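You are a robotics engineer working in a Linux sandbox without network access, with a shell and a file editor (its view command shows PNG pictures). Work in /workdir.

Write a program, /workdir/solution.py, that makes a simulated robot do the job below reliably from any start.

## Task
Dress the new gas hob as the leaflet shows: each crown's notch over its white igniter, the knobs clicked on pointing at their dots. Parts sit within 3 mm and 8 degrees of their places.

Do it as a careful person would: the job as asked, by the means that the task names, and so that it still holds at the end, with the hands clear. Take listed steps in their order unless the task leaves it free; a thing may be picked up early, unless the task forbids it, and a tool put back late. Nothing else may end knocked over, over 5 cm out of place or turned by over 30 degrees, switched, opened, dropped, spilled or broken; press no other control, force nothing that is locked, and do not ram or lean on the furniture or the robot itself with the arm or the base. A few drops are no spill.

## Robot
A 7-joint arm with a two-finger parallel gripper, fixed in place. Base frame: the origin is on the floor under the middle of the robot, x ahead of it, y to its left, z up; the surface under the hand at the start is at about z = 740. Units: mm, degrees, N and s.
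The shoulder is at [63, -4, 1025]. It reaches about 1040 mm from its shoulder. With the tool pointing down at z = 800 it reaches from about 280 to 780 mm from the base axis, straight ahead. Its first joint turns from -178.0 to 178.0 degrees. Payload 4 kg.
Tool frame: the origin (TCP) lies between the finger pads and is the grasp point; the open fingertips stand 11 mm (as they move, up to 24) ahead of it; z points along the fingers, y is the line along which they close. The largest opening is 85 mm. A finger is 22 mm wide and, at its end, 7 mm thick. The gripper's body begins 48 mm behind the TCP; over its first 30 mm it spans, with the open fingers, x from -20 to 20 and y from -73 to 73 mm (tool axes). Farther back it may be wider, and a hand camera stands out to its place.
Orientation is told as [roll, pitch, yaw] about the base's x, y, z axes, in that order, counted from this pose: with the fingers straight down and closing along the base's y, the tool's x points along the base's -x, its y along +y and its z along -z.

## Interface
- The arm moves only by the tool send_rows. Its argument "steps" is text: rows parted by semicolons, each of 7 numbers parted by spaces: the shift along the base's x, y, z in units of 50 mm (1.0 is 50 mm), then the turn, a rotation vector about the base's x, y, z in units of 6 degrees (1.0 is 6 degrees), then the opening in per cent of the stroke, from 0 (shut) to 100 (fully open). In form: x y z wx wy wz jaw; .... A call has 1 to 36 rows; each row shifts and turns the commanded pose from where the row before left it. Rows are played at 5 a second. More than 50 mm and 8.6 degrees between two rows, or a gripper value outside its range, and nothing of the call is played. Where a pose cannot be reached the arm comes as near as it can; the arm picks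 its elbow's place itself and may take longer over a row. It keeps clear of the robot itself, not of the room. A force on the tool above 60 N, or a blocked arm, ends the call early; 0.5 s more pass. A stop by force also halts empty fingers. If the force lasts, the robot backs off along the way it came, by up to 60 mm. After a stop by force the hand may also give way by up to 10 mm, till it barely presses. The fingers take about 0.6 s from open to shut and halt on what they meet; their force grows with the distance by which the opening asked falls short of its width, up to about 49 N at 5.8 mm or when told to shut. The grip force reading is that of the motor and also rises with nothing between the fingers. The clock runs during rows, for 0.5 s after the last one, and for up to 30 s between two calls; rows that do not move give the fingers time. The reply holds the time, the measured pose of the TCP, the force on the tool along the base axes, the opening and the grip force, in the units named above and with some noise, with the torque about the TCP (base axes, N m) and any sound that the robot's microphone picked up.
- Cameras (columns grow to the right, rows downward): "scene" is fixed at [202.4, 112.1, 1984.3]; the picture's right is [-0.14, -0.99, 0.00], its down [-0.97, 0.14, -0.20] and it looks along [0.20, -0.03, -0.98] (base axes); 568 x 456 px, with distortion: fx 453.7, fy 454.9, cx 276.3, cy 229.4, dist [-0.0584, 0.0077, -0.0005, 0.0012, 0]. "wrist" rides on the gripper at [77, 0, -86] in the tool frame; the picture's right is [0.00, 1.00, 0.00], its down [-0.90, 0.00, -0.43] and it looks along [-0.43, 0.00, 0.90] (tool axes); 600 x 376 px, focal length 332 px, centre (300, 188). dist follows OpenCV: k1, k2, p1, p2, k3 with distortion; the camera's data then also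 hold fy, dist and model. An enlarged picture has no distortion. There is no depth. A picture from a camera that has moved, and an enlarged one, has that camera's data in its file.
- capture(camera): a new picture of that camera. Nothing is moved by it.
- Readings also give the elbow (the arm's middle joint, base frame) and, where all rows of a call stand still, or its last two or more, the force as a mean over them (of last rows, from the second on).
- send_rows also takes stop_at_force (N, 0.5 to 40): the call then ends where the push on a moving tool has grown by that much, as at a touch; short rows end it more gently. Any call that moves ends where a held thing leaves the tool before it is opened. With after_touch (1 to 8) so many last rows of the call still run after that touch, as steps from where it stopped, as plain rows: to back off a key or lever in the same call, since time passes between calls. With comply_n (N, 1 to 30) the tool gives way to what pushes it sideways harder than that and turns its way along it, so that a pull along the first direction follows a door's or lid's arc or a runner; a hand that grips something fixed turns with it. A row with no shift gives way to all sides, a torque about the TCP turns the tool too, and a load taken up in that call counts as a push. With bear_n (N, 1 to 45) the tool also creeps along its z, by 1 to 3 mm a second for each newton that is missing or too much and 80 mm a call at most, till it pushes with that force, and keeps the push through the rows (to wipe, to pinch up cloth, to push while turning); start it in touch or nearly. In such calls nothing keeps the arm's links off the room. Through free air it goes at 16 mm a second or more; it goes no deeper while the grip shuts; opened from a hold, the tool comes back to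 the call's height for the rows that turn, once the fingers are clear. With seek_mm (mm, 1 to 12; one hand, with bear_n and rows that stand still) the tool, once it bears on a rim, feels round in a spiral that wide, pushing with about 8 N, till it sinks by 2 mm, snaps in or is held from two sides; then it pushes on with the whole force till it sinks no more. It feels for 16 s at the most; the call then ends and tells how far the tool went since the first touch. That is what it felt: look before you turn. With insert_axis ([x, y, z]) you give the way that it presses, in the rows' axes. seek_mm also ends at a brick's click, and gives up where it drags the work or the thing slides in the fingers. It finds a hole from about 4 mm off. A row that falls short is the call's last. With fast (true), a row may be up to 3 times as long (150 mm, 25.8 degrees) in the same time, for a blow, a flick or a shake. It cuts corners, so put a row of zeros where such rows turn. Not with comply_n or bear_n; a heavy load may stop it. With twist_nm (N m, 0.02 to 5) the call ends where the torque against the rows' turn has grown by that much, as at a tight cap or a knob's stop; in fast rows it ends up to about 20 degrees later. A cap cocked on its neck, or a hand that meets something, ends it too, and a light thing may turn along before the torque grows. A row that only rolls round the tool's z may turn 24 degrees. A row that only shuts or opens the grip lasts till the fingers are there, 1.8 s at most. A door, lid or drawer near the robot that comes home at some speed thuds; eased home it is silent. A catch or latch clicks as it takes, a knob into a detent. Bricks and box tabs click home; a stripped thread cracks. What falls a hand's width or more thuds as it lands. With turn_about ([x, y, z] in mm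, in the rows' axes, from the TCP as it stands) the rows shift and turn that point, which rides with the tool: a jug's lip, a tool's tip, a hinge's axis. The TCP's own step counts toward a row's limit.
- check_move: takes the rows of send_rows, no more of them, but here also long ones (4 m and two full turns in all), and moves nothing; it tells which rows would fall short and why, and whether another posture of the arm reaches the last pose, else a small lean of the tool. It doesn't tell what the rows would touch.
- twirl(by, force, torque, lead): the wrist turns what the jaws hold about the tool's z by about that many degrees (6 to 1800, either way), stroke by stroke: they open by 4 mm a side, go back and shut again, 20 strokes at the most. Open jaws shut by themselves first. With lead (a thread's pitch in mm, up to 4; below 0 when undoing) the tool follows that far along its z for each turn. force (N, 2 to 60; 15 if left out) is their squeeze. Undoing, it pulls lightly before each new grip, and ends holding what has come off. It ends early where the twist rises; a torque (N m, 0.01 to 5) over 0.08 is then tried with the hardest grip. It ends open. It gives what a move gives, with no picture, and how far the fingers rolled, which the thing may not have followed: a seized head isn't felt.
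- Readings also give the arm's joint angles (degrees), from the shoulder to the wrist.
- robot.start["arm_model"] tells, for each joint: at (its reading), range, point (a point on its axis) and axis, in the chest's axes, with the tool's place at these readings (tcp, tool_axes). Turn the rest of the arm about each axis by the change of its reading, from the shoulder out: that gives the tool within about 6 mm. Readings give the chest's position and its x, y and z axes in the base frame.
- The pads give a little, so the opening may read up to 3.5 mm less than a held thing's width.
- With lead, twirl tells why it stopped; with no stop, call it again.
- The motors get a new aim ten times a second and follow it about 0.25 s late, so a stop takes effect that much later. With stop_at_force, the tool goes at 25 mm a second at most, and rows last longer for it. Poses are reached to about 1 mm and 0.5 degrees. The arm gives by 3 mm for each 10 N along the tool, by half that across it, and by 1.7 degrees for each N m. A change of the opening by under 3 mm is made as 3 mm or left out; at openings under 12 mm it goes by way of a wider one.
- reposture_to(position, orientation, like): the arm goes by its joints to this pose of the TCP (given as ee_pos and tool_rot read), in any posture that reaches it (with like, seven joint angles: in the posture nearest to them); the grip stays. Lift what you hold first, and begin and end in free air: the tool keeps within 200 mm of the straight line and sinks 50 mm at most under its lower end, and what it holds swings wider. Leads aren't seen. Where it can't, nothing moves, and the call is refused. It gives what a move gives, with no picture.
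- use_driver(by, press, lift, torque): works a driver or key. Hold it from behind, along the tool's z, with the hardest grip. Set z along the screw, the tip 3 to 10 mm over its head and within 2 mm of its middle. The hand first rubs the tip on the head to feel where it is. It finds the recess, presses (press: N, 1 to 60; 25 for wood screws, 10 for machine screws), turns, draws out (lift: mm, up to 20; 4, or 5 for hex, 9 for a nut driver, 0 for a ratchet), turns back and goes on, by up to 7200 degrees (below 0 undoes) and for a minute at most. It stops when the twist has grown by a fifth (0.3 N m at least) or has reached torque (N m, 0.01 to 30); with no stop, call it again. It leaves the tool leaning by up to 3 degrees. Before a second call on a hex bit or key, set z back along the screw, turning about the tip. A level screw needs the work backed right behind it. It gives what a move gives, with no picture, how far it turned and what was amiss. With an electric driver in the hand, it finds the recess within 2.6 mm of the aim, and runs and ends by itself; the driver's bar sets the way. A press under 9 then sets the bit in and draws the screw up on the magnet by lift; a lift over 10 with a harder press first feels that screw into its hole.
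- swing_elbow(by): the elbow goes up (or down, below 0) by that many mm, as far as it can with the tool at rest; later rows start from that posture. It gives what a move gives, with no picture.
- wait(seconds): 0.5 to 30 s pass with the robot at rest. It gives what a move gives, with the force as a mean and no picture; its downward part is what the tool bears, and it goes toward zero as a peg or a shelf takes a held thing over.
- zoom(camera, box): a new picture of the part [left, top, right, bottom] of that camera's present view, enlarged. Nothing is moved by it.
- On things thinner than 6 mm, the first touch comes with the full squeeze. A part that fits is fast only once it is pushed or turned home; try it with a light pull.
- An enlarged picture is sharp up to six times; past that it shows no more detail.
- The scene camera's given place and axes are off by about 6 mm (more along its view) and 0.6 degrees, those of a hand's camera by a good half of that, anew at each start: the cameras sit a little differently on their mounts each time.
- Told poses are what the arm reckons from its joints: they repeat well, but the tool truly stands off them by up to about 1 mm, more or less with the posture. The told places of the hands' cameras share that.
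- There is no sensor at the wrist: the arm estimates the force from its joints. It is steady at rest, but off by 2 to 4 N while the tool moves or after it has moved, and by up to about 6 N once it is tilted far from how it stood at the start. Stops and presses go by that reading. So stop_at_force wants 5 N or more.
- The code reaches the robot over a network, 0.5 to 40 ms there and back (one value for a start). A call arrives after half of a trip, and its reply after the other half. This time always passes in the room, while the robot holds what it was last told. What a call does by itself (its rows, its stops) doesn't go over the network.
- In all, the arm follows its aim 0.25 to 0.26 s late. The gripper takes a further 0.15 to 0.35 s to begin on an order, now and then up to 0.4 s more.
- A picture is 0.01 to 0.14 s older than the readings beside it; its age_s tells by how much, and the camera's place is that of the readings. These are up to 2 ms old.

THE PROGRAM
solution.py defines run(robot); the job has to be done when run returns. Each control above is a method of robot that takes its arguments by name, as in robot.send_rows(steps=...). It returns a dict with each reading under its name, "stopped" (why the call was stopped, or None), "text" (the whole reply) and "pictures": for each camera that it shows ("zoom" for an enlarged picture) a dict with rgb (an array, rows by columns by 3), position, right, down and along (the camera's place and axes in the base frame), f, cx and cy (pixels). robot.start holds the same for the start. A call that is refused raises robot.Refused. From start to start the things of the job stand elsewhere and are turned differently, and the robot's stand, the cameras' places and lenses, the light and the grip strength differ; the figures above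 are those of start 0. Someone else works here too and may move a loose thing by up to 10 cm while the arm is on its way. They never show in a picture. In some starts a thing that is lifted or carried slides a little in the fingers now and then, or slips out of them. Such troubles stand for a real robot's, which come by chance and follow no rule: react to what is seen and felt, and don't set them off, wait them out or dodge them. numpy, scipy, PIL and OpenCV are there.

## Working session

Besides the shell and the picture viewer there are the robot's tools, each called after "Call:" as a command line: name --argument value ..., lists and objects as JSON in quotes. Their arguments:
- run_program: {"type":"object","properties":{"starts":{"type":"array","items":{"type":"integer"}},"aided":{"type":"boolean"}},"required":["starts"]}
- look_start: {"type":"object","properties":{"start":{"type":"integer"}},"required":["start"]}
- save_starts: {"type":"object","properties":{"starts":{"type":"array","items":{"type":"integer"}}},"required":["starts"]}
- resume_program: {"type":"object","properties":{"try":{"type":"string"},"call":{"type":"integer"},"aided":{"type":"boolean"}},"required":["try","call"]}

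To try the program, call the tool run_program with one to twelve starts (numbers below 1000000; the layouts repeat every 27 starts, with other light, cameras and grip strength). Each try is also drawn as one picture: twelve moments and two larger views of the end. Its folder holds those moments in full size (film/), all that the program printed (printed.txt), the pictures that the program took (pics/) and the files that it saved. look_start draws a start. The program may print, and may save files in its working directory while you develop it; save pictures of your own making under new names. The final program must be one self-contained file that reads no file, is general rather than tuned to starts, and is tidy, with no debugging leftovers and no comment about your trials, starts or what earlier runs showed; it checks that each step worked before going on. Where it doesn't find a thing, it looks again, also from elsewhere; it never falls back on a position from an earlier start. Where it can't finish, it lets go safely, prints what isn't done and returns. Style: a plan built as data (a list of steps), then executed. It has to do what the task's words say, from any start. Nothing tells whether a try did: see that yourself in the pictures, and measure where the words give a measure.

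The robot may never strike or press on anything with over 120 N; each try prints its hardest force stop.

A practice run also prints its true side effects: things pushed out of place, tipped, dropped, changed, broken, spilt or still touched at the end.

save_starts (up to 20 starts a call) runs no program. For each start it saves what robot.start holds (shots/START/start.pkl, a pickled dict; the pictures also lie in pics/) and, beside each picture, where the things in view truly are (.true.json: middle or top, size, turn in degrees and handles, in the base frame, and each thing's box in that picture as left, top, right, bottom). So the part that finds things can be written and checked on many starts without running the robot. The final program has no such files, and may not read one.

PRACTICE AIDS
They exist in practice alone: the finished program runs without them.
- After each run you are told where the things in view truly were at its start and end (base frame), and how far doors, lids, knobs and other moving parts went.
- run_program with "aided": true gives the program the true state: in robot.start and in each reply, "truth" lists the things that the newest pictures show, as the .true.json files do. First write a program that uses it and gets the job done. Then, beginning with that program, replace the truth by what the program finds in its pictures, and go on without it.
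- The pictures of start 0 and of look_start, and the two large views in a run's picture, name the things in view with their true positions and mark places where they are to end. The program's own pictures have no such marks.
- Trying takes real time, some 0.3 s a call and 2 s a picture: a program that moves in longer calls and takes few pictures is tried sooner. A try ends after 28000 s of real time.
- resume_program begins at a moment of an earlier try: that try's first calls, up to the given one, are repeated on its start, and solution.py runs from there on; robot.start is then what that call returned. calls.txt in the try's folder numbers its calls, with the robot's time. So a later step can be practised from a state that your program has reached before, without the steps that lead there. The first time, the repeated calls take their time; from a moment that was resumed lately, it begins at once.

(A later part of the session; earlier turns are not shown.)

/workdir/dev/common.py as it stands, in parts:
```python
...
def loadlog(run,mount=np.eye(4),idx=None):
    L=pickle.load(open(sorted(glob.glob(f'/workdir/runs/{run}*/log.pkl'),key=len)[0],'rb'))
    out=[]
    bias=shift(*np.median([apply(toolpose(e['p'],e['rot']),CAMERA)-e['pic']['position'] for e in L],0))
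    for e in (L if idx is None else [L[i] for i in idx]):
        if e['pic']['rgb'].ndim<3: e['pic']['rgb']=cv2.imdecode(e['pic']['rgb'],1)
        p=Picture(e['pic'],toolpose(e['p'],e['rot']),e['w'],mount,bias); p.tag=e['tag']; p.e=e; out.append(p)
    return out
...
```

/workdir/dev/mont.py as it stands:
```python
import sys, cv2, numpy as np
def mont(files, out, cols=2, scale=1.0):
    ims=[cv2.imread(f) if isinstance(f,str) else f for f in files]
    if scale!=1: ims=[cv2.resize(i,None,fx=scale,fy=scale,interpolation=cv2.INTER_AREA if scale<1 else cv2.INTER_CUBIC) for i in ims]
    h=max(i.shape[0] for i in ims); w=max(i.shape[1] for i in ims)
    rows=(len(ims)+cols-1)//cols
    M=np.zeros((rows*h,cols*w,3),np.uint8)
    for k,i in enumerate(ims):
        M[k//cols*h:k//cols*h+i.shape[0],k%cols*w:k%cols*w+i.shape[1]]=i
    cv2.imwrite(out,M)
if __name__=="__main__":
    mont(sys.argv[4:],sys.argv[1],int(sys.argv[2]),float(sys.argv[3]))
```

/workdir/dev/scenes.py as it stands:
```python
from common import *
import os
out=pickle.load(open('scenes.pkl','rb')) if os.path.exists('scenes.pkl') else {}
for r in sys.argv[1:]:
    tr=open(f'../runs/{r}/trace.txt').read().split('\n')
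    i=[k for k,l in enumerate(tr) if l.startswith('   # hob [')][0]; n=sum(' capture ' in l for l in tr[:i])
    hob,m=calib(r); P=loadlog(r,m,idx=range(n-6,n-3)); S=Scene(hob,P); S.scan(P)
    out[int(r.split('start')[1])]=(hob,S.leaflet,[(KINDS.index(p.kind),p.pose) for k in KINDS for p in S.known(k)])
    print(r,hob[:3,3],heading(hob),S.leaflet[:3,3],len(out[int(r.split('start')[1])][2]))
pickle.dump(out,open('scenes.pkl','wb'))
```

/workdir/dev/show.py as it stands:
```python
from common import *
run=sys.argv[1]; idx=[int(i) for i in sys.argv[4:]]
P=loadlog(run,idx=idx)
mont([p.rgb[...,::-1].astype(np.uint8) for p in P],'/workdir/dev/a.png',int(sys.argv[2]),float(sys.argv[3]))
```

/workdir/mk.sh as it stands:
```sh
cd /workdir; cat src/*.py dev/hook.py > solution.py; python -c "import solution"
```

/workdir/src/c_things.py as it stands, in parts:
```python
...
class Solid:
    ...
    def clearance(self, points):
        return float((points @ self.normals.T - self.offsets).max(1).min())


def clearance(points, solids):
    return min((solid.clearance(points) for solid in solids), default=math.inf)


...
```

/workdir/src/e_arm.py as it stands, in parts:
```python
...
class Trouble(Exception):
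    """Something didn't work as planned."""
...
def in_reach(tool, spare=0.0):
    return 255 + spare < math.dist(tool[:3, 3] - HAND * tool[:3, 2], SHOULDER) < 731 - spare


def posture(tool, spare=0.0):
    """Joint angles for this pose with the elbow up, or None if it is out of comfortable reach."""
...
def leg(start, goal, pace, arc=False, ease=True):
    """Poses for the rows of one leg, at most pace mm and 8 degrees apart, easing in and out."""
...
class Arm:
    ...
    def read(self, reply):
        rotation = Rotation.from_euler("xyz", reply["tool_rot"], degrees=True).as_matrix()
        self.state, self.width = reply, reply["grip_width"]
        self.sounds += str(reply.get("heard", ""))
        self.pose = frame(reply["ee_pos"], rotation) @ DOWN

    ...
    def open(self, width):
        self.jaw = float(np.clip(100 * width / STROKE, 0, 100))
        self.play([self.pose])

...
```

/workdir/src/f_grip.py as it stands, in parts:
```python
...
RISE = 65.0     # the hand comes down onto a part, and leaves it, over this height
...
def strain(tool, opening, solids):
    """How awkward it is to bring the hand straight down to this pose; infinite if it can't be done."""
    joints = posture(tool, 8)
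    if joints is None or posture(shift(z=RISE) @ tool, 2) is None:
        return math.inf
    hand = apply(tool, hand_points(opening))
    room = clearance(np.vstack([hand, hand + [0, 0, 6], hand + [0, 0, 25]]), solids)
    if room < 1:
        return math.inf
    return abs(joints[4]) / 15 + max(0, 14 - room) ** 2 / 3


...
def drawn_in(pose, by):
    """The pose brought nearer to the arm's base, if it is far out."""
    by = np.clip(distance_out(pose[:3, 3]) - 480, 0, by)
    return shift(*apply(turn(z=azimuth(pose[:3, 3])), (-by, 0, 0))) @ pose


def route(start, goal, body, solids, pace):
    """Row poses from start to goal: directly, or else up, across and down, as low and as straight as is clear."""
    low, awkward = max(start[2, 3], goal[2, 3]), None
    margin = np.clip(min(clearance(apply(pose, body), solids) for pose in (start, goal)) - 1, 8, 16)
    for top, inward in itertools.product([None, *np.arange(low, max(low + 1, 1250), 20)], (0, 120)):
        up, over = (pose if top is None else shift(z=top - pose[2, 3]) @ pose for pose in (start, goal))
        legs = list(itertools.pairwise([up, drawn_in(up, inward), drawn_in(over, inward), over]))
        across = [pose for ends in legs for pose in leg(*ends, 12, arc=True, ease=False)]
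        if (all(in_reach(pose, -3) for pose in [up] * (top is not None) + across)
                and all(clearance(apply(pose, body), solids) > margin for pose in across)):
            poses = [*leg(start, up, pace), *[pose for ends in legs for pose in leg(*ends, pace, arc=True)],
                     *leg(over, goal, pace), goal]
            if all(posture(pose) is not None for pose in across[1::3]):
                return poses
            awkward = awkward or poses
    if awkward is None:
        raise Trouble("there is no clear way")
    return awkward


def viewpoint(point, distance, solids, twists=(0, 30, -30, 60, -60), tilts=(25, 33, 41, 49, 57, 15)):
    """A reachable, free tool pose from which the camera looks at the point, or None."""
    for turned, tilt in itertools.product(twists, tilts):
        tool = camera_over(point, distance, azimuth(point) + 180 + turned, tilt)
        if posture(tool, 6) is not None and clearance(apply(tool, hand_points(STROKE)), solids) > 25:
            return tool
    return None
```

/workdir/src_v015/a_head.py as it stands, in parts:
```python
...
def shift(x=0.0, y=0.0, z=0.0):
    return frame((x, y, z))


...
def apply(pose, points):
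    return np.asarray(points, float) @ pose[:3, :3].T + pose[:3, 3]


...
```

```bash
cd /workdir/dev; export OMP_NUM_THREADS=1; python scenes.py 013_start0 014_start8 015_start1 015_start2 015_start3 015_start4 015_start5 019_start6 019_start7 >/dev/null; python dry.py 0 1
```

```text
   # choose large crown [433.73, -341.8, 739.59] 12.0 -120 0 True 39.83
   # choose small crown [452.14, -241.78, 739.59] 4.0 -90 0 True 45.11
   # choose medium crown [305.6, -282.78, 739.59] 138.0 -80 0 True 37.32
   # choose large cap [678.33, -298.24, 739.59] 0.0 150 0 True 14.64
   # choose small cap [349.01, -364.53, 739.59] 0.0 120 0 True 15.77
   # choose medium cap [463.67, -492.61, 739.59] 0.0 120 0 True 16.06
   # choose bezel [634.82, -57.14, 739.59] 0.0 180 0 True 0.62
   # choose bezel [649.31, -201.08, 739.59] 0.0 160 0 True 0.69
   # choose bezel [681.69, 37.0, 739.59] 0.0 -130 0 True 4.5
   # choose knob [630.22, -384.51, 739.59] 148.0 -50 0 True 6.36
   # choose knob [558.89, -272.83, 739.59] -34.0 -110 0 True 9.95
   # choose knob [705.54, -113.57, 739.59] 144.0 -100 0 True 12.81
   # choose pan support [714.89, 282.42, 739.59] 22.53 180 0 True 29.74
   # choose pan support [644.94, 521.24, 739.59] 70.84 180 16 True 25.28
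   # choose pan support [401.41, 481.87, 739.59] -0.71 -90 0 True 31.12
0 0 []  rows 1110 awk 0 32
   # choose large crown [568.33, 141.95, 740.16] 44.0 -70 0 True 37.3
   # choose small crown [678.9, 142.14, 740.16] -58.0 -100 0 True 36.05
   # choose medium crown [504.56, 67.35, 740.16] -54.0 -120 0 True 31.11
   # choose large cap [628.73, -99.21, 740.16] 0.0 180 0 True 15.28
   # choose small cap [546.27, -3.5, 740.16] 0.0 180 0 True 14.93
   # choose medium cap [698.2, -29.87, 740.16] 0.0 180 0 True 15.43
   # choose bezel [584.41, 403.18, 740.16] 0.0 -150 0 True 1.35
   # choose bezel [519.72, 439.36, 740.16] 0.0 -140 0 True 0.57
   # choose bezel [485.77, 549.34, 740.16] 0.0 -100 0 True 3.02
   # choose knob [755.31, 173.2, 740.16] -144.0 -60 0 True 5.22
   # choose knob [779.39, 247.36, 740.16] -90.0 -70 8 True 6.64
   # choose knob [669.02, 324.45, 740.16] 154.0 -70 0 True 13.76
   # choose pan support [19.35, 668.0, 740.16] 43.46 -90 0 True 32.78
   # choose pan support [386.99, 729.0, 740.16] 1.28 -90 16 True 24.11
   # choose pan support [155.22, 804.38, 740.16] 44.73 180 16 True 32.75
0 1 ['knob: there is no clear way [carry] [442. 166. -44.] out 717', 'pan support: there is no clear way [carry] [-429.  189.  -44.] out 810']  rows 973 awk 0 31
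   # choose large crown [420.25, -433.89, 739.8] 180.0 -60 0 True 26.77
   # choose small crown [502.09, -450.66, 739.8] -170.0 -90 0 True 36.82
   # choose medium crown [418.53, -349.44, 739.8] 98.0 -50 0 True 47.4
   # choose large cap [378.97, -584.12, 739.8] 0.0 120 0 True 15.07
   # choose small cap [580.01, -570.74, 739.8] 0.0 150 16 True 24.57
   # choose medium cap [659.67, -562.25, 739.8] 0.0 150 24 True 33.98
   # choose bezel [633.82, -41.28, 739.8] 0.0 180 0 True 0.58
   # choose bezel [667.46, -163.94, 739.8] -0.0 120 0 True 4.16
   # choose bezel [663.97, 63.19, 739.8] -0.0 -130 0 True 6.05
   # choose knob [578.08, -345.65, 739.8] -140.0 -80 0 True 5.39
   # choose knob [517.95, -366.61, 739.8] -2.0 -120 0 True 11.75
   # choose knob [657.46, -414.7, 739.8] -48.0 -110 8 True 10.87
   # choose pan support [699.73, 200.27, 739.8] 5.95 180 0 True 29.69
   # choose pan support [702.75, 434.35, 739.8] 53.72 180 8 True 24.76
   # choose pan support [416.18, 516.62, 739.8] 1.41 -90 0 True 32.26
0 2 []  rows 1110 awk 0 25
   # choose large crown [362.34, -350.92, 740.08] -94.0 -140 0 True 38.12
   # choose small crown [492.27, -376.03, 740.08] -40.0 -100 0 True 41.12
   # choose medium crown [283.75, -475.93, 740.08] -0.0 120 0 True 40.14
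   # choose large cap [530.03, -507.93, 740.08] 0.0 120 0 True 16.06
   # choose small cap [351.36, -600.7, 740.08] 0.0 120 0 True 14.75
   # choose medium cap [404.89, -507.64, 740.08] 0.0 120 0 True 14.96
   # choose bezel [671.18, 5.85, 740.08] 0.0 -140 0 True 3.65
   # choose bezel [664.79, -63.56, 740.08] 0.0 170 0 True 0.93
   # choose bezel [668.29, -429.56, 740.08] 0.0 140 8 True 8.92
   # choose knob [676.17, -173.38, 740.08] -84.0 -100 0 True 4.47
   # choose knob [694.04, -309.12, 740.08] -70.0 -170 0 True 10.73
   # choose knob [670.31, -526.15, 740.08] -20.0 160 24 False 14.33
   # choose knob [404.89, -507.64, 740.08] -45.0 -120 0 True 8.26
   # choose pan support [658.53, 435.4, 740.08] 42.26 180 0 True 29.26
   # choose pan support [692.55, 207.35, 740.08] 85.01 90 8 True 25.2
   # choose pan support [375.48, 427.05, 740.08] 16.64 180 0 True 32.39
0 3 ['P']  rows 1123 awk 0 32
   # choose large crown [116.77, -504.89, 740.06] 130.0 -60 0 True 27.71
   # choose small crown [148.6, -595.82, 740.06] 94.0 -60 0 True 41.2
   # choose medium crown [-4.95, -426.68, 740.06] 110.0 -60 0 True 35.87
   # choose large cap [16.3, -541.44, 740.06] 0.0 90 0 True 14.89
   # choose small cap [-70.75, -493.63, 740.06] 0.0 90 0 True 15.81
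   # choose medium cap [51.44, -673.67, 740.06] 0.0 90 0 True 15.27
   # choose bezel [522.45, -411.14, 740.06] 0.0 140 0 True 0.43
   # choose bezel [426.41, -466.85, 740.06] 0.0 130 0 True 0.47
   # choose bezel [492.68, -510.46, 740.06] 0.0 0 0 True 11.44
   # choose knob [353.38, -569.6, 740.06] -174.0 -70 0 True 2.96
   # choose knob [312.99, -622.55, 740.06] 68.0 -10 0 True 12.13
   # choose knob [191.92, -691.82, 740.06] 34.0 -50 0 True 15.37
   # choose pan support [631.0, 103.3, 740.06] 35.82 180 0 True 31.45
   # choose pan support [756.25, -367.44, 740.06] 61.08 90 16 True 20.96
   # choose pan support [864.86, -63.61, 740.06] 60.21 90 16 True 32.43
0 4 []  rows 1110 awk 0 30
   # choose large crown [443.33, -365.54, 739.84] -42.0 -120 0 True 34.99
   # choose small crown [567.91, -373.43, 739.84] 84.0 -60 0 True 45.89
   # choose medium crown [343.8, -322.67, 739.84] 76.0 -60 0 True 43.05
   # choose large cap [330.79, -483.46, 739.84] 0.0 120 0 True 14.58
   # choose small cap [658.88, -489.86, 739.84] 0.0 150 16 True 23.95
   # choose medium cap [456.33, -466.62, 739.84] 0.0 120 0 True 15.96
   # choose bezel [689.28, 50.26, 739.84] 0.0 180 0 True 1.1
   # choose bezel [638.9, -219.08, 739.84] -0.0 160 0 True 1.64
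   # choose bezel [710.55, -49.27, 739.84] 0.0 30 0 True 12.58
   # choose knob [655.2, -137.85, 739.84] -94.0 -90 0 True 4.19
   # choose knob [638.85, -292.27, 739.84] 72.0 -70 0 True 15.32
   # choose knob [775.64, -490.86, 739.84] 20.0 130 32 False 24.35
   # choose knob [689.28, 50.26, 739.84] 75.0 170 0 True 14.02
   # choose pan support [394.9, 472.77, 739.84] 51.76 180 0 True 29.48
   # choose pan support [673.21, 460.72, 739.84] 33.84 180 8 True 23.32
   # choose pan support [735.34, 209.21, 739.84] 0.47 180 0 True 30.07
0 5 ['P']  rows 1233 awk 0 39
   # choose large crown [416.85, -435.47, 740.3] 142.0 -60 0 True 29.98
   # choose small crown [510.55, -380.78, 740.3] 54.0 60 0 True 48.67
   # choose medium crown [294.95, -433.53, 740.3] 82.0 -100 0 True 41.97
   # choose large cap [444.22, -539.19, 740.3] 0.0 120 0 True 15.49
   # choose small cap [716.32, -553.17, 740.3] 0.0 150 32 True 40.77
   # choose medium cap [617.02, -489.17, 740.3] 0.0 150 8 True 19.82
   # choose bezel [635.35, 170.58, 740.3] 0.0 -170 0 True 0.95
   # choose bezel [670.28, -93.73, 740.3] 0.0 150 0 True 2.89
   # choose bezel [668.24, 28.0, 740.3] 0.0 -130 0 True 4.49
   # choose knob [641.26, -368.06, 740.3] -158.0 -70 0 True 3.5
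   # choose knob [691.58, -259.56, 740.3] -178.0 -40 0 True 7.42
   # choose knob [799.35, -429.85, 740.3] 144.0 10 32 False 24.13
   # choose knob [670.28, -93.73, 740.3] -165.0 -80 0 True 8.84
   # choose pan support [579.0, 443.2, 740.3] 1.54 180 0 True 32.17
   # choose pan support [385.93, 369.85, 740.3] 3.07 -90 8 True 27.67
   # choose pan support [821.97, 211.08, 740.3] 79.1 90 16 True 33.54
0 6 ['P', 'pan support: there is no clear way [carry] [-232.  381.  -44.] out 791']  rows 1150 awk 0 33
   # choose large crown [531.27, -305.02, 739.98] -156.0 -70 0 True 27.19
   # choose small crown [656.75, -292.75, 739.98] -102.0 -100 0 True 35.23
   # choose medium crown [355.62, -401.13, 739.98] -154.0 -100 0 True 31.62
   # choose large cap [454.94, -524.04, 739.98] 0.0 120 0 True 15.3
   # choose small cap [320.36, -303.95, 739.98] 0.0 90 0 True 17.86
   # choose medium cap [547.18, -452.99, 739.98] 0.0 150 0 True 16.32
   # choose bezel [721.12, 59.59, 739.98] 0.0 180 0 True 0.88
   # choose bezel [706.68, -142.99, 739.98] 0.0 150 0 True 1.99
   # choose bezel [756.14, -20.89, 739.98] 0.0 -130 8 True 8.98
   # choose knob [707.46, -215.04, 739.98] -92.0 -80 0 True 4.53
   # choose knob [692.26, -388.88, 739.98] 126.0 20 8 True 15.44
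   # choose knob [759.79, -395.63, 739.98] 92.0 60 16 False 8.61
   # choose knob [531.27, -305.02, 739.98] 84.0 20 0 True 15.11
   # choose pan support [457.26, 556.5, 739.98] 85.73 180 0 True 31.72
   # choose pan support [762.94, 449.88, 739.98] 25.33 180 16 True 21.33
   # choose pan support [795.86, 235.12, 739.98] 86.6 90 8 True 30.48
0 7 ['P']  rows 1118 awk 1 29
   # choose large crown [522.26, -326.48, 740.98] 76.0 60 0 True 36.54
   # choose small crown [612.18, -366.8, 740.98] 56.0 -60 0 True 48.57
   # choose medium crown [380.33, -317.83, 740.98] 62.0 120 0 True 44.42
   # choose large cap [576.49, -487.33, 740.98] 0.0 150 0 True 15.92
   # choose small cap [778.93, -486.76, 740.98] 0.0 150 32 True 39.51
   # choose medium cap [391.94, -416.57, 740.98] 0.0 120 0 True 16.03
   # choose bezel [681.32, -117.99, 740.98] -0.0 170 0 True 0.33
   # choose bezel [696.76, -25.04, 740.98] 0.0 180 0 True 0.79
   # choose bezel [708.65, 56.53, 740.98] 0.0 -170 0 True 0.98
   # choose knob [679.48, -389.37, 740.98] -98.0 -70 8 True 9.86
   # choose knob [686.15, -260.41, 740.98] -12.0 170 0 True 10.45
   # choose knob [671.95, -195.74, 740.98] 98.0 -90 0 True 19.02
   # choose pan support [435.39, 485.56, 740.98] 16.89 180 0 True 32.17
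   # choose pan support [833.0, 232.16, 740.98] 0.51 180 16 True 22.41
   # choose pan support [690.05, 446.44, 740.98] 87.45 90 8 True 32.17
0 8 ['pan support: there is no clear way [carry] [-418.  199.  -44.] out 772']  rows 1084 awk 0 24
```

```bash
cd /workdir; python - <<'E'
f='src/f_grip.py'
s=open(f).read()
a=s.index('def route('); b=s.index('def viewpoint')
s=s[:a]+'''def raised(pose, top):
    """The pose lifted toward this height, as far as the arm reaches."""
    lifted = (shift(z=lift) @ pose for lift in np.arange(top - pose[2, 3], 0, -10))
    return next(filter(in_reach, lifted), pose)


def ways(start, goal):
    """The corners of ways between two poses, from the lowest and straightest to the highest and most drawn in."""
    low = max(start[2, 3], goal[2, 3])
    for tops in [(start[2, 3], goal[2, 3])] + [(top, top) for top in np.arange(low, max(low + 1, 1250), 20)]:
        ends = [raised(pose, top) for pose, top in zip((start, goal), tops)]
        for inward in (0, 120, 240):
            inner = [drawn_in(shift(z=top - pose[2, 3]) @ pose, inward) for pose, top in zip((start, goal), tops)]
            yield [ends[0], *inner, ends[1]]


def route(start, goal, body, solids, pace):
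    """Row poses from start to goal along the first clear way, preferably one that is easy on the joints."""
    room = min(clearance(apply(pose, body), solids) for pose in (start, goal))
    for margin in (np.clip(room - 1, 8, 16), 5):
        awkward = None
        for stops in ways(start, goal):
            legs = list(itertools.pairwise(stops))
            across = [pose for ends in legs for pose in leg(*ends, 12, arc=True, ease=False)]
            if (all(in_reach(pose, -3) for pose in across)
                    and all(clearance(apply(pose, body), solids) > margin for pose in across)):
                poses = [*leg(start, stops[0], pace), *[pose for ends in legs for pose in leg(*ends, pace, arc=True)],
                         *leg(stops[-1], goal, pace), goal]
                if all(posture(pose) is not None for pose in across[1::3]):
                    return poses
                awkward = awkward or poses
        if awkward:
            return awkward
    raise Trouble("there is no clear way")


'''+s[b:]
open(f,'w').write(s)
E
cd dev; sed -i 's/^note=lambda.*/import common; common.note=lambda *a:None/' dry.py; export OMP_NUM_THREADS=1; (python dry.py 0 2 > d0.txt &  python dry.py 2 4 > d1.txt; wait); cat d0.txt d1.txt
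```

```text
0 0 []  rows 1110 awk 0 31
0 1 []  rows 1077 awk 0 29
0 2 []  rows 1110 awk 0 23
0 3 ['P']  rows 1123 awk 0 31
0 4 []  rows 1117 awk 0 32
0 5 ['P']  rows 1233 awk 0 42
0 6 ['P']  rows 1209 awk 0 38
0 7 ['P']  rows 1118 awk 1 31
0 8 []  rows 1134 awk 0 25
1 0 []  rows 1118 awk 0 32
1 1 ['P']  rows 1148 awk 0 31
1 2 []  rows 1135 awk 0 24
1 3 []  rows 1139 awk 0 31
1 4 []  rows 1086 awk 0 31
1 5 ['P']  rows 1151 awk 0 43
1 6 ['P']  rows 1160 awk 1 27
1 7 []  rows 1121 awk 0 32
1 8 []  rows 1069 awk 0 32
2 0 []  rows 1122 awk 0 31
2 1 []  rows 1120 awk 0 30
2 2 []  rows 1154 awk 0 25
2 3 ['P']  rows 1163 awk 0 30
2 4 []  rows 1136 awk 0 35
2 5 ['P']  rows 1179 awk 0 42
2 6 ['P']  rows 1178 awk 0 27
2 7 ['P']  rows 1158 awk 0 33
2 8 []  rows 1084 awk 0 26
3 0 []  rows 1101 awk 0 32
3 1 []  rows 1105 awk 0 34
3 2 []  rows 1127 awk 0 27
3 3 ['P']  rows 1192 awk 0 32
3 4 []  rows 1122 awk 0 31
3 5 ['P']  rows 1151 awk 0 43
3 6 ['P']  rows 1224 awk 1 36
3 7 ['P']  rows 1121 awk 0 32
3 8 []  rows 1083 awk 0 25
```

```bash
cd /workdir; python - <<'E'
def sub(f,a,b):
    s=open(f).read(); assert s.count(a)==1,(f,a,s.count(a)); open(f,'w').write(s.replace(a,b))
f='src/f_grip.py'
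sub(f,'''    joints = posture(tool, 8)
    if joints is None or posture(shift(z=RISE) @ tool, 2) is None:
''','''    joints, lifted = posture(tool, 8), posture(shift(z=RISE) @ tool, 2)
    if joints is None or lifted is None:
''')
sub(f,'''    return abs(joints[4]) / 15 + max(0, 14 - room) ** 2 / 3''','''    return abs(joints[4]) / 15 + 0.6 * max(0, 35 - lifted[3]) + max(0, 14 - room) ** 2 / 3''')
sub(f,'''    return next(filter(in_reach, lifted), pose)''','''    return next((each for each in lifted if in_reach(each, 8)), pose)''')
E
sh mk.sh; cd dev; export OMP_NUM_THREADS=1; (python dry.py 0 2 > d0.txt &  python dry.py 4 6 > d1.txt; wait); cat d0.txt d1.txt | grep -v "\[\]  rows.*awk 0\|\['P'\]  rows.*awk 0"; wc -l d0.txt d1.txt
```

```text
Still running in the background as job /tmp/bash_jobs.1000/d103690b858d (pid 4261).
```

Call:
run_program --starts '[6,7,9,10,11,12,13]' --aided true

```text
start 6: the program ran to its end; ended at 767 s after 513 calls; force stops 0; side effects: none; picture: runs/020_start6/film.png
truly, at the start (base frame, mm): large burner crown middle [417.0, -435.0, 749.0], turned 141.0 degrees; small burner crown middle [511.0, -380.0, 749.0], turned 53.0 degrees; medium burner crown middle [295.0, -433.0, 749.0], turned 81.0 degrees; large burner cap middle [444.0, -539.0, 747.0], turned -115.0 degrees; small burner cap middle [717.0, -553.0, 747.0], turned -166.0 degrees; medium burner cap middle [617.0, -488.0, 747.0], turned -145.0 degrees; brass knob bezel middle [667.0, 29.0, 744.0], turned -40.0 degrees; brass knob bezel middle [669.0, -93.0, 744.0], turned -3.0 degrees; brass knob bezel middle [634.0, 171.0, 744.0], turned 42.0 degrees; pan support middle [384.0, 370.0, 763.0], turned 93.0 degrees; pan support middle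 [578.0, 444.0, 763.0], turned 2.0 degrees; pan support middle [821.0, 212.0, 763.0], turned 169.0 degrees; hob knob middle [691.0, -259.0, 752.0], turned -176.0 degrees; hob knob middle [641.0, -367.0, 752.0], turned -157.0 degrees; gas hob middle [440.0, -20.0, 772.0], turned -90.0 degrees; gas hob leaflet middle [848.0, -125.0, 873.0], turned -83.0 degrees
truly, at the end (base frame, mm): large burner crown middle [487.0, 158.0, 794.0], turned -90.0 degrees; medium burner crown middle [487.0, -199.0, 794.0], turned -90.0 degrees; large burner cap middle [487.0, 158.0, 805.0], turned -31.0 degrees; small burner cap middle [486.0, -20.0, 805.0], turned 173.0 degrees; medium burner cap middle [487.0, -199.0, 805.0], turned -145.0 degrees; brass knob bezel middle [340.0, -105.0, 788.0], turned -115.0 degrees; brass knob bezel middle [340.0, -20.0, 788.0], turned 26.0 degrees; brass knob bezel middle [341.0, 65.0, 788.0], turned 41.0 degrees; pan support middle [487.0, -21.0, 807.0], turned 0.0 degrees; pan support middle [487.0, 158.0, 807.0], turned 0.0 degrees; pan support middle [486.0, -199.0, 807.0], turned -180.0 degrees; hob knob middle [340.0, -20.0, 805.0], turned -89.0 degrees; hob knob middle [340.0, 65.0, 805.0], turned -90.0 degrees; hob knob middle [340.0, -105.0, 805.0], turned -89.0 degrees; gas hob middle [441.0, -20.0, 772.0], turned -90.0 degrees
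the large cap wasn't between the fingers; trying again
the small cap slipped out of the fingers; trying again
the knob slipped out of the fingers; trying again
The hob is dressed.

start 7: the program ran to its end; ended at 549 s after 413 calls; force stops 0; side effects: none; picture: runs/020_start7/film.png
truly, at the start (base frame, mm): large burner crown middle [532.0, -305.0, 749.0], turned -156.0 degrees; small burner crown middle [658.0, -293.0, 749.0], turned -102.0 degrees; medium burner crown middle [357.0, -401.0, 749.0], turned -155.0 degrees; large burner cap middle [455.0, -524.0, 747.0], turned -177.0 degrees; small burner cap middle [321.0, -304.0, 747.0], turned 79.0 degrees; medium burner cap middle [548.0, -454.0, 747.0], turned -175.0 degrees; brass knob bezel middle [722.0, 59.0, 744.0], turned 107.0 degrees; brass knob bezel middle [757.0, -21.0, 744.0], turned 44.0 degrees; brass knob bezel middle [707.0, -143.0, 744.0], turned -159.0 degrees; pan support middle [457.0, 557.0, 763.0], turned 86.0 degrees; pan support middle [763.0, 450.0, 763.0], turned -65.0 degrees; pan support middle [796.0, 234.0, 763.0], turned -93.0 degrees; hob knob middle [708.0, -215.0, 752.0], turned -91.0 degrees; hob knob middle [760.0, -396.0, 752.0], turned 93.0 degrees; hob knob middle [692.0, -389.0, 752.0], turned 129.0 degrees; gas hob middle [491.0, 30.0, 772.0], turned -90.0 degrees
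truly, at the end (base frame, mm): large burner crown middle [537.0, 208.0, 794.0], turned -89.0 degrees; medium burner crown middle [536.0, -148.0, 794.0], turned -90.0 degrees; large burner cap middle [537.0, 208.0, 805.0], turned -86.0 degrees; small burner cap middle [537.0, 30.0, 805.0], turned 169.0 degrees; medium burner cap middle [537.0, -148.0, 805.0], turned -175.0 degrees; brass knob bezel middle [391.0, 115.0, 788.0], turned 122.0 degrees; brass knob bezel middle [390.0, -55.0, 788.0], turned -16.0 degrees; brass knob bezel middle [391.0, 30.0, 788.0], turned -129.0 degrees; pan support middle [537.0, 208.0, 807.0], turned 0.0 degrees; pan support middle [536.0, -149.0, 807.0], turned 180.0 degrees; pan support middle [537.0, 30.0, 807.0], turned -90.0 degrees; hob knob middle [390.0, 115.0, 805.0], turned -90.0 degrees; hob knob middle [390.0, -55.0, 805.0], turned -90.0 degrees; hob knob middle [390.0, 30.0, 805.0], turned -89.0 degrees; gas hob middle [491.0, 30.0, 772.0], turned -90.0 degrees
The hob is dressed.

start 9: the program ran to its end; ended at 627 s after 435 calls; force stops 0; side effects: none; picture: runs/020_start9/film.png
truly, at the start (base frame, mm): large burner crown middle [433.0, -313.0, 749.0], turned -89.0 degrees; small burner crown middle [519.0, -365.0, 749.0], turned 46.0 degrees; medium burner crown middle [425.0, -414.0, 749.0], turned 125.0 degrees; large burner cap middle [597.0, -463.0, 747.0], turned -70.0 degrees; small burner cap middle [524.0, -573.0, 747.0], turned 101.0 degrees; medium burner cap middle [390.0, -528.0, 747.0], turned 11.0 degrees; brass knob bezel middle [675.0, 54.0, 744.0], turned 117.0 degrees; brass knob bezel middle [689.0, -36.0, 744.0], turned 22.0 degrees; brass knob bezel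 middle [701.0, -277.0, 744.0], turned -25.0 degrees; pan support middle [355.0, 496.0, 763.0], turned -91.0 degrees; pan support middle [681.0, 476.0, 763.0], turned -7.0 degrees; pan support middle [779.0, 238.0, 763.0], turned 23.0 degrees; hob knob middle [699.0, -178.0, 752.0], turned 153.0 degrees; hob knob middle [623.0, -334.0, 752.0], turned 33.0 degrees; hob knob middle [805.0, -414.0, 752.0], turned -101.0 degrees
truly, at the end (base frame, mm): large burner crown middle [486.0, 208.0, 794.0], turned -90.0 degrees; medium burner crown middle [486.0, -148.0, 794.0], turned -90.0 degrees; large burner cap middle [486.0, 208.0, 805.0], turned -10.0 degrees; small burner cap middle [487.0, 30.0, 805.0], turned 161.0 degrees; medium burner cap middle [487.0, -148.0, 805.0], turned 41.0 degrees; brass knob bezel middle [340.0, 115.0, 788.0], turned 132.0 degrees; brass knob bezel middle [341.0, 30.0, 788.0], turned 66.0 degrees; brass knob bezel middle [340.0, -55.0, 788.0], turned 22.0 degrees; pan support middle [487.0, 208.0, 807.0], turned 180.0 degrees; pan support middle [486.0, -148.0, 807.0], turned 0.0 degrees; pan support middle [487.0, 30.0, 807.0], turned 0.0 degrees; hob knob middle [340.0, 115.0, 805.0], turned -90.0 degrees; hob knob middle [340.0, 30.0, 805.0], turned -90.0 degrees; hob knob middle [340.0, -55.0, 805.0], turned -90.0 degrees; gas hob middle [441.0, 30.0, 772.0], turned -90.0 degrees
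the knob wasn't between the fingers; trying again
The hob is dressed.

start 10: the program ran to its end; ended at 521 s after 396 calls; force stops 0; side effects: none; picture: runs/020_start10/film.png
truly, at the start (base frame, mm): large burner crown middle [429.0, -174.0, 749.0], turned -27.0 degrees; small burner crown middle [603.0, -188.0, 749.0], turned 15.0 degrees; medium burner crown middle [307.0, -210.0, 749.0], turned 103.0 degrees; large burner cap middle [790.0, -327.0, 747.0], turned 59.0 degrees; small burner cap middle [525.0, -397.0, 747.0], turned 113.0 degrees; medium burner cap middle [427.0, -272.0, 747.0], turned 158.0 degrees; brass knob bezel middle [680.0, 207.0, 744.0], turned 110.0 degrees; brass knob bezel middle [690.0, 71.0, 744.0], turned 174.0 degrees; brass knob bezel middle [620.0, -276.0, 744.0], turned -7.0 degrees; pan support middle [387.0, 609.0, 763.0], turned 159.0 degrees; pan support middle [649.0, 622.0, 763.0], turned -156.0 degrees; pan support middle [716.0, 367.0, 763.0], turned -89.0 degrees; hob knob middle [700.0, -58.0, 752.0], turned 117.0 degrees; hob knob middle [688.0, -240.0, 752.0], turned -125.0 degrees; hob knob middle [535.0, -185.0, 752.0], turned 109.0 degrees
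truly, at the end (base frame, mm): large burner crown middle [487.0, 359.0, 794.0], turned -90.0 degrees; small burner crown middle [487.0, 180.0, 794.0], turned -90.0 degrees; medium burner crown middle [487.0, 2.0, 794.0], turned -90.0 degrees; large burner cap middle [487.0, 358.0, 805.0], turned 89.0 degrees; small burner cap middle [487.0, 180.0, 805.0], turned 173.0 degrees; medium burner cap middle [487.0, 2.0, 805.0], turned -172.0 degrees; brass knob bezel middle [340.0, 180.0, 788.0], turned 125.0 degrees; brass knob bezel middle [340.0, 95.0, 788.0], turned 143.0 degrees; brass knob bezel middle [341.0, 265.0, 788.0], turned 69.0 degrees; pan support middle [486.0, 359.0, 807.0], turned 90.0 degrees; pan support middle [486.0, 1.0, 807.0], turned -90.0 degrees; pan support middle [486.0, 180.0, 807.0], turned -90.0 degrees; hob knob middle [340.0, 95.0, 805.0], turned -90.0 degrees; hob knob middle [340.0, 265.0, 805.0], turned -90.0 degrees; hob knob middle [340.0, 180.0, 805.0], turned -90.0 degrees; gas hob middle [441.0, 180.0, 772.0], turned -90.0 degrees
The hob is dressed.

start 11: the program ran to its end; ended at 833 s after 244 calls; force stops 0; side effects: none; picture: runs/020_start11/film.png
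truly, at the start (base frame, mm): large burner crown middle [443.0, -316.0, 749.0], turned -85.0 degrees; small burner crown middle [563.0, -341.0, 749.0], turned -179.0 degrees; medium burner crown middle [332.0, -305.0, 749.0], turned 143.0 degrees; large burner cap middle [575.0, -448.0, 747.0], turned -145.0 degrees; small burner cap middle [400.0, -398.0, 747.0], turned 144.0 degrees; medium burner cap middle [360.0, -519.0, 747.0], turned 21.0 degrees; brass knob bezel middle [683.0, 60.0, 744.0], turned -82.0 degrees; brass knob bezel middle [686.0, -19.0, 744.0], turned -115.0 degrees; brass knob bezel middle [697.0, -123.0, 744.0], turned 136.0 degrees; pan support middle [466.0, 456.0, 763.0], turned -20.0 degrees; pan support middle [766.0, 449.0, 763.0], turned 40.0 degrees; pan support middle [770.0, 204.0, 763.0], turned 12.0 degrees; hob knob middle [716.0, -238.0, 752.0], turned -166.0 degrees; hob knob middle [631.0, -359.0, 752.0], turned -57.0 degrees; hob knob middle [687.0, -526.0, 752.0], turned 139.0 degrees
truly, at the end (base frame, mm): large burner crown middle [537.0, 208.0, 794.0], turned -90.0 degrees; small burner crown middle [592.0, -263.0, 762.0], turned 162.0 degrees; medium burner crown middle [332.0, -305.0, 749.0], turned 143.0 degrees; large burner cap middle [575.0, -448.0, 747.0], turned -145.0 degrees; small burner cap middle [400.0, -398.0, 747.0], turned 144.0 degrees; medium burner cap middle [360.0, -519.0, 747.0], turned 21.0 degrees; brass knob bezel middle [683.0, 60.0, 744.0], turned -82.0 degrees; brass knob bezel middle [686.0, -19.0, 744.0], turned -115.0 degrees; brass knob bezel middle [697.0, -123.0, 744.0], turned 136.0 degrees; pan support middle [466.0, 456.0, 763.0], turned -20.0 degrees; pan support middle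 [766.0, 449.0, 763.0], turned 40.0 degrees; pan support middle [770.0, 204.0, 763.0], turned 12.0 degrees; hob knob middle [716.0, -238.0, 752.0], turned -166.0 degrees; hob knob middle [631.0, -359.0, 752.0], turned -57.0 degrees; hob knob middle [687.0, -526.0, 752.0], turned 139.0 degrees; gas hob middle [491.0, 30.0, 772.0], turned -90.0 degrees
the small crown slipped out of the fingers; trying again
no small crown is to be seen where it can be gripped; trying again
no small crown is to be seen where it can be gripped; trying again
no small crown is to be seen where it can be gripped; trying again
no small crown is to be seen where it can be gripped; trying again
no small crown is to be seen where it can be gripped; trying again
no small crown is to be seen where it can be gripped; trying again
no small crown is to be seen where it can be gripped; trying again
Stopped: a step hasn't worked in 8 attempts. Not done:
- set the small crown on its burner, notch over the igniter
- set the medium crown on its burner, notch over the igniter
- lay the large cap on its crown
- lay the small cap on its crown
- lay the medium cap on its crown
- lay a bezel round the left spindle
- lay a bezel round the middle spindle
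- lay a bezel round the right spindle
- click a knob onto the left spindle, pointing at its dot
- click a knob onto the middle spindle, pointing at its dot
- click a knob onto the right spindle, pointing at its dot
- stand a pan support over the large burner
- stand a pan support over the small burner
- stand a pan support over the medium burner
- check the finished hob

start 12: the program ran to its end; ended at 609 s after 447 calls; force stops 0; side effects: none; picture: runs/020_start12/film.png
truly, at the start (base frame, mm): large burner crown middle [444.0, -267.0, 749.0], turned -58.0 degrees; small burner crown middle [540.0, -275.0, 749.0], turned -148.0 degrees; medium burner crown middle [296.0, -291.0, 749.0], turned 91.0 degrees; large burner cap middle [607.0, -422.0, 747.0], turned 59.0 degrees; small burner cap middle [322.0, -409.0, 747.0], turned -33.0 degrees; medium burner cap middle [479.0, -387.0, 747.0], turned -17.0 degrees; brass knob bezel middle [654.0, 51.0, 744.0], turned -177.0 degrees; brass knob bezel middle [692.0, -110.0, 744.0], turned 129.0 degrees; brass knob bezel middle [641.0, -190.0, 744.0], turned 122.0 degrees; pan support middle [439.0, 576.0, 763.0], turned 25.0 degrees; pan support middle [686.0, 498.0, 763.0], turned 86.0 degrees; pan support middle [811.0, 251.0, 763.0], turned 33.0 degrees; hob knob middle [667.0, -262.0, 752.0], turned -180.0 degrees; hob knob middle [625.0, -336.0, 752.0], turned -92.0 degrees; hob knob middle [711.0, -434.0, 752.0], turned -46.0 degrees
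truly, at the end (base frame, mm): large burner crown middle [487.0, 258.0, 794.0], turned -90.0 degrees; small burner crown middle [486.0, 81.0, 794.0], turned -90.0 degrees; medium burner crown middle [487.0, -98.0, 794.0], turned -90.0 degrees; large burner cap middle [487.0, 258.0, 805.0], turned 115.0 degrees; small burner cap middle [486.0, 80.0, 805.0], turned 27.0 degrees; medium burner cap middle [487.0, -99.0, 805.0], turned 13.0 degrees; brass knob bezel middle [340.0, 165.0, 788.0], turned -162.0 degrees; brass knob bezel middle [340.0, -5.0, 788.0], turned -172.0 degrees; brass knob bezel middle [341.0, 80.0, 788.0], turned 152.0 degrees; pan support middle [487.0, 258.0, 807.0], turned 0.0 degrees; pan support middle [487.0, -99.0, 807.0], turned 0.0 degrees; pan support middle [487.0, 80.0, 807.0], turned 0.0 degrees; hob knob middle [340.0, 165.0, 805.0], turned -89.0 degrees; hob knob middle [340.0, 80.0, 805.0], turned -90.0 degrees; hob knob middle [340.0, -5.0, 805.0], turned -91.0 degrees; gas hob middle [441.0, 80.0, 772.0], turned -90.0 degrees
the bezel wasn't between the fingers; trying again
The hob is dressed.

start 13: the program ran to its end; ended at 545 s after 408 calls; force stops 0; side effects: none; picture: runs/020_start13/film.png
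truly, at the start (base frame, mm): large burner crown middle [419.0, -392.0, 749.0], turned -169.0 degrees; small burner crown middle [558.0, -401.0, 749.0], turned 168.0 degrees; medium burner crown middle [308.0, -389.0, 749.0], turned 34.0 degrees; large burner cap middle [604.0, -522.0, 747.0], turned 115.0 degrees; small burner cap middle [305.0, -566.0, 747.0], turned 131.0 degrees; medium burner cap middle [472.0, -536.0, 747.0], turned -57.0 degrees; brass knob bezel middle [664.0, 27.0, 744.0], turned 15.0 degrees; brass knob bezel middle [640.0, -66.0, 744.0], turned 21.0 degrees; brass knob bezel middle [644.0, -187.0, 744.0], turned 147.0 degrees; pan support middle [390.0, 401.0, 763.0], turned -61.0 degrees; pan support middle [643.0, 442.0, 763.0], turned -13.0 degrees; pan support middle [754.0, 190.0, 763.0], turned 162.0 degrees; hob knob middle [669.0, -315.0, 752.0], turned 178.0 degrees; hob knob middle [635.0, -432.0, 752.0], turned 63.0 degrees; hob knob middle [828.0, -513.0, 752.0], turned 57.0 degrees
truly, at the end (base frame, mm): large burner crown middle [487.0, 158.0, 794.0], turned -90.0 degrees; medium burner crown middle [487.0, -199.0, 794.0], turned -90.0 degrees; large burner cap middle [487.0, 158.0, 805.0], turned 175.0 degrees; small burner cap middle [487.0, -21.0, 805.0], turned -169.0 degrees; medium burner cap middle [486.0, -199.0, 805.0], turned -23.0 degrees; brass knob bezel middle [340.0, 65.0, 788.0], turned 30.0 degrees; brass knob bezel middle [340.0, -106.0, 788.0], turned 6.0 degrees; brass knob bezel middle [341.0, -20.0, 788.0], turned 162.0 degrees; pan support middle [487.0, 158.0, 807.0], turned -90.0 degrees; pan support middle [487.0, -199.0, 807.0], turned -90.0 degrees; pan support middle [487.0, -20.0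, 807.0], turned 180.0 degrees; hob knob middle [340.0, 65.0, 805.0], turned -90.0 degrees; hob knob middle [340.0, -20.0, 805.0], turned -87.0 degrees; hob knob middle [340.0, -105.0, 805.0], turned -89.0 degrees; gas hob middle [441.0, -20.0, 772.0], turned -90.0 degrees
The hob is dressed.
```

```bash
cd /workdir; cat /tmp/bash_jobs.1000/d103690b858d/stdout; python dev/rep.py 020
```

```text
4 7 ['P', 'P']  rows 1177 awk 0 34
5 1 ['P']  rows 1139 awk 1 33
  18 d0.txt
  18 d1.txt
  36 total
== 020_start10
   placed 15 lowered 15 slides 1 tilts 0 0 0 24 0 0 0 0 0 0 0 0 0 16 32 calls 396
== 020_start11
    56 ] stopped in row 9: the held thing left the tool; the commanded pose is now the measured one {'stopped in row 9': 'the held thing left the tool; the commanded pose is now the measured one'}
   # slip [585.12, -205.9, 816.61] @call 56
   # TROUBLE the small crown slipped out of the fingers @call 56
   # search small crown @call 63
   # search small crown @call 71
   # search small crown @call 79
   # traced small crown [822.28, 125.84, 782.14] -92.39 91.99 0.51 @call 236
   # TROUBLE no small crown is to be seen where it can be gripped @call 236
   # TROUBLE no small crown is to be seen where it can be gripped @call 237
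   # TROUBLE no small crown is to be seen where it can be gripped @call 238
    239 ]  {'out of reach, approached as far as the arm can': 'row 3 (row 3: joint 4 at its end (1 is at the shoulder); short by 8.0 mm and 0.0 degrees)'}
   # TROUBLE no small crown is to be seen where it can be gripped @call 239
    240 ]  {'out of reach, approached as far as the arm can': 'row 3 (row 3: joint 4 at its end (1 is at the shoulder); short by 14.0 mm and 0.0 degrees)'}
   # TROUBLE no small crown is to be seen where it can be gripped @call 240
    241 ]  {'out of reach, approached as far as the arm can': 'row 3 (row 3: joint 4 at its end (1 is at the shoulder); short by 14.0 mm and 0.0 degrees)'}
   # TROUBLE no small crown is to be seen where it can be gripped @call 241
    242 ]  {'out of reach, approached as far as the arm can': 'row 2 (row 2: joint 4 at its end (1 is at the shoulder); short by 6.0 mm and 0.0 degrees)'}
   # TROUBLE no small crown is to be seen where it can be gripped @call 242
    243 ]  {'out of reach, approached as far as the arm can': 'row 2 (row 2: joint 4 at its end (1 is at the shoulder); short by 6.0 mm and 0.0 degrees)'}
   placed 1 lowered 1 slides 0 tilts 0 0 calls 244
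== 020_start12
   # TROUBLE the bezel wasn't between the fingers @call 165
   # traced bezel [710.3, 111.8, 743.99] 0.04 1.83 0.92 @call 184
   placed 15 lowered 15 slides 0 tilts 0 0 0 0 0 0 0 0 0 0 0 0 16P 0 0 16 24 calls 447
== 020_start13
   placed 15 lowered 15 slides 0 tilts 0 0 0 16 0 0 0 0 0 0 8 48P 0 0 8 8 calls 408
== 020_start6
   # TROUBLE the large cap wasn't between the fingers @call 97
   # traced large cap [400.56, -512.82, 748.94] -0.04 4.35 0.91 @call 117
    152 ] stopped in row 23: the held thing left the tool; the commanded pose is now the measured one {'stopped in row 23': 'the held thing left the tool; the commanded pose is now the measured one'
   # slip [528.18, -54.66, 822.16] @call 152
   # TROUBLE the small cap slipped out of the fingers @call 152
   # traced small cap [547.09, -85.66, 792.99] -26.83 3.58 0.93 @call 172
    360 ] stopped in row 17: the held thing left the tool; the commanded pose is now the measured one {'stopped in row 17': 'the held thing left the tool; the commanded pose is now the measured one'
   # slip [650.22, -224.35, 810.82] @call 360
   # TROUBLE the knob slipped out of the fingers @call 360
   # traced knob [678.86, -294.68, 752.57] 156.02 0.74 1.2 @call 380
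   placed 15 lowered 15 slides 3 tilts 0 0 0 0 4 32 0 8 0 0 0 0 0 32P 0 0 8 16 calls 513
== 020_start7
   #    mark 0.48 @call 80
   placed 15 lowered 15 slides 0 tilts 0 0 0 0 0 0 0 0 8 0 8 24P 0 0 16 24 calls 413
== 020_start9
   # TROUBLE the knob wasn't between the fingers @call 234
   # traced knob [688.87, -108.77, 753.51] 152.45 0.77 1.12 @call 252
   placed 15 lowered 15 slides 0 tilts 0 0 0 8 8 0 0 0 0 0 0 0 40P 0 0 8 16 calls 435
```

```bash
cd /workdir; sed -n '/^56 /,/^64 /p' runs/020_start11/trace.txt | cut -c1-170; grep -n 'suspect' runs/020_start11/trace.txt; cd dev; python - <<'E'
from common import *
P=loadlog('020_start11',idx=range(20,30))
for p in P: print(p.tag,[ (t['centre'],t['tilt'],t['yaw']) for t in p.e['truth'] or [] if t['name']=='small burner crown'])
E
python show.py 020_start11 2 1 23 24 25 26
```

```text
56 100.4 send 20  [584.8, -205.6, 849.2] [0.2, 0.6, 151.6] F [1.0, 0.4, -1.1] w 7.0 q [-21, 44, 0, 78, 0, 57, -7] stopped in row 9: the held thing left the tool; the comm
   # slip [585.12, -205.9, 816.61]
   # TROUBLE the small crown slipped out of the fingers
57 102.1 send 6  [584.8, -205.9, 889.4] [0.1, 0.5, 151.5] F [2.5, -0.7, -1.2] w 0.0 q [-21, 42, 0, 75, 0, 63, -7]  
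58 105.3 send 13  [578.3, -228.6, 994.3] [0.2, 10.1, 73.7] F [0.8, -1.4, 0.4] w 84.7 q [-6, 38, 25, 65, -5, 78, -79]  
59 capture 21
60 108.7 send 14  [607.3, -214.3, 993.9] [-0.4, 10.0, 158.4] F [0.8, -1.4, -0.7] w 84.7 q [-21, 33, 1, 71, -1, 66, 1]  
61 capture 22
62 112.1 send 14  [596.3, -183.4, 994.8] [0.1, 9.7, -116.4] F [1.1, -0.5, 1.4] w 84.7 q [-35, 39, -22, 64, 4, 78, 81]  
63 capture 23
   # search small crown
64 135.8 send 18  [575.4, 377.3, 1227.3] [-0.2, 28.2, -143.6] F [1.5, 0.7, 0.6] w 84.7 q [29, 28, -16, 43, 9, 81, -4]  
141:   # suspect small crown [826.87, -393.12, 777.43] 98.28 0.41
149:   # suspect small crown [824.83, -389.64, 792.8] 97.95 0.39
244:   # suspect small crown [1057.35, -584.79, 784.86] 141.89 0.44
245:   # suspect small crown [1016.21, -516.19, 818.5] 141.08 0.4
246:   # suspect small crown [1005.01, -513.37, 827.37] 141.05 0.4
252:   # suspect small crown [825.58, 136.7, 759.82] 88.62 0.52
263:   # suspect small crown [822.42, 126.03, 779.57] 90.7 0.47
51 [([563.0, -341.0, 749.0], 0, -179.0)]
59 [([592.0, -263.0, 762.0], 90, 162.0)]
61 [([592.0, -263.0, 762.0], 90, 162.0)]
63 [([592.0, -263.0, 762.0], 90, 162.0)]
65 [([592.0, -263.0, 762.0], 90, 162.0)]
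67 [([592.0, -263.0, 762.0], 90, 162.0)]
69 [([592.0, -263.0, 762.0], 90, 162.0)]
71 [([592.0, -263.0, 762.0], 90, 162.0)]
73 [([592.0, -263.0, 762.0], 90, 162.0)]
75 [([592.0, -263.0, 762.0], 90, 162.0)]
```

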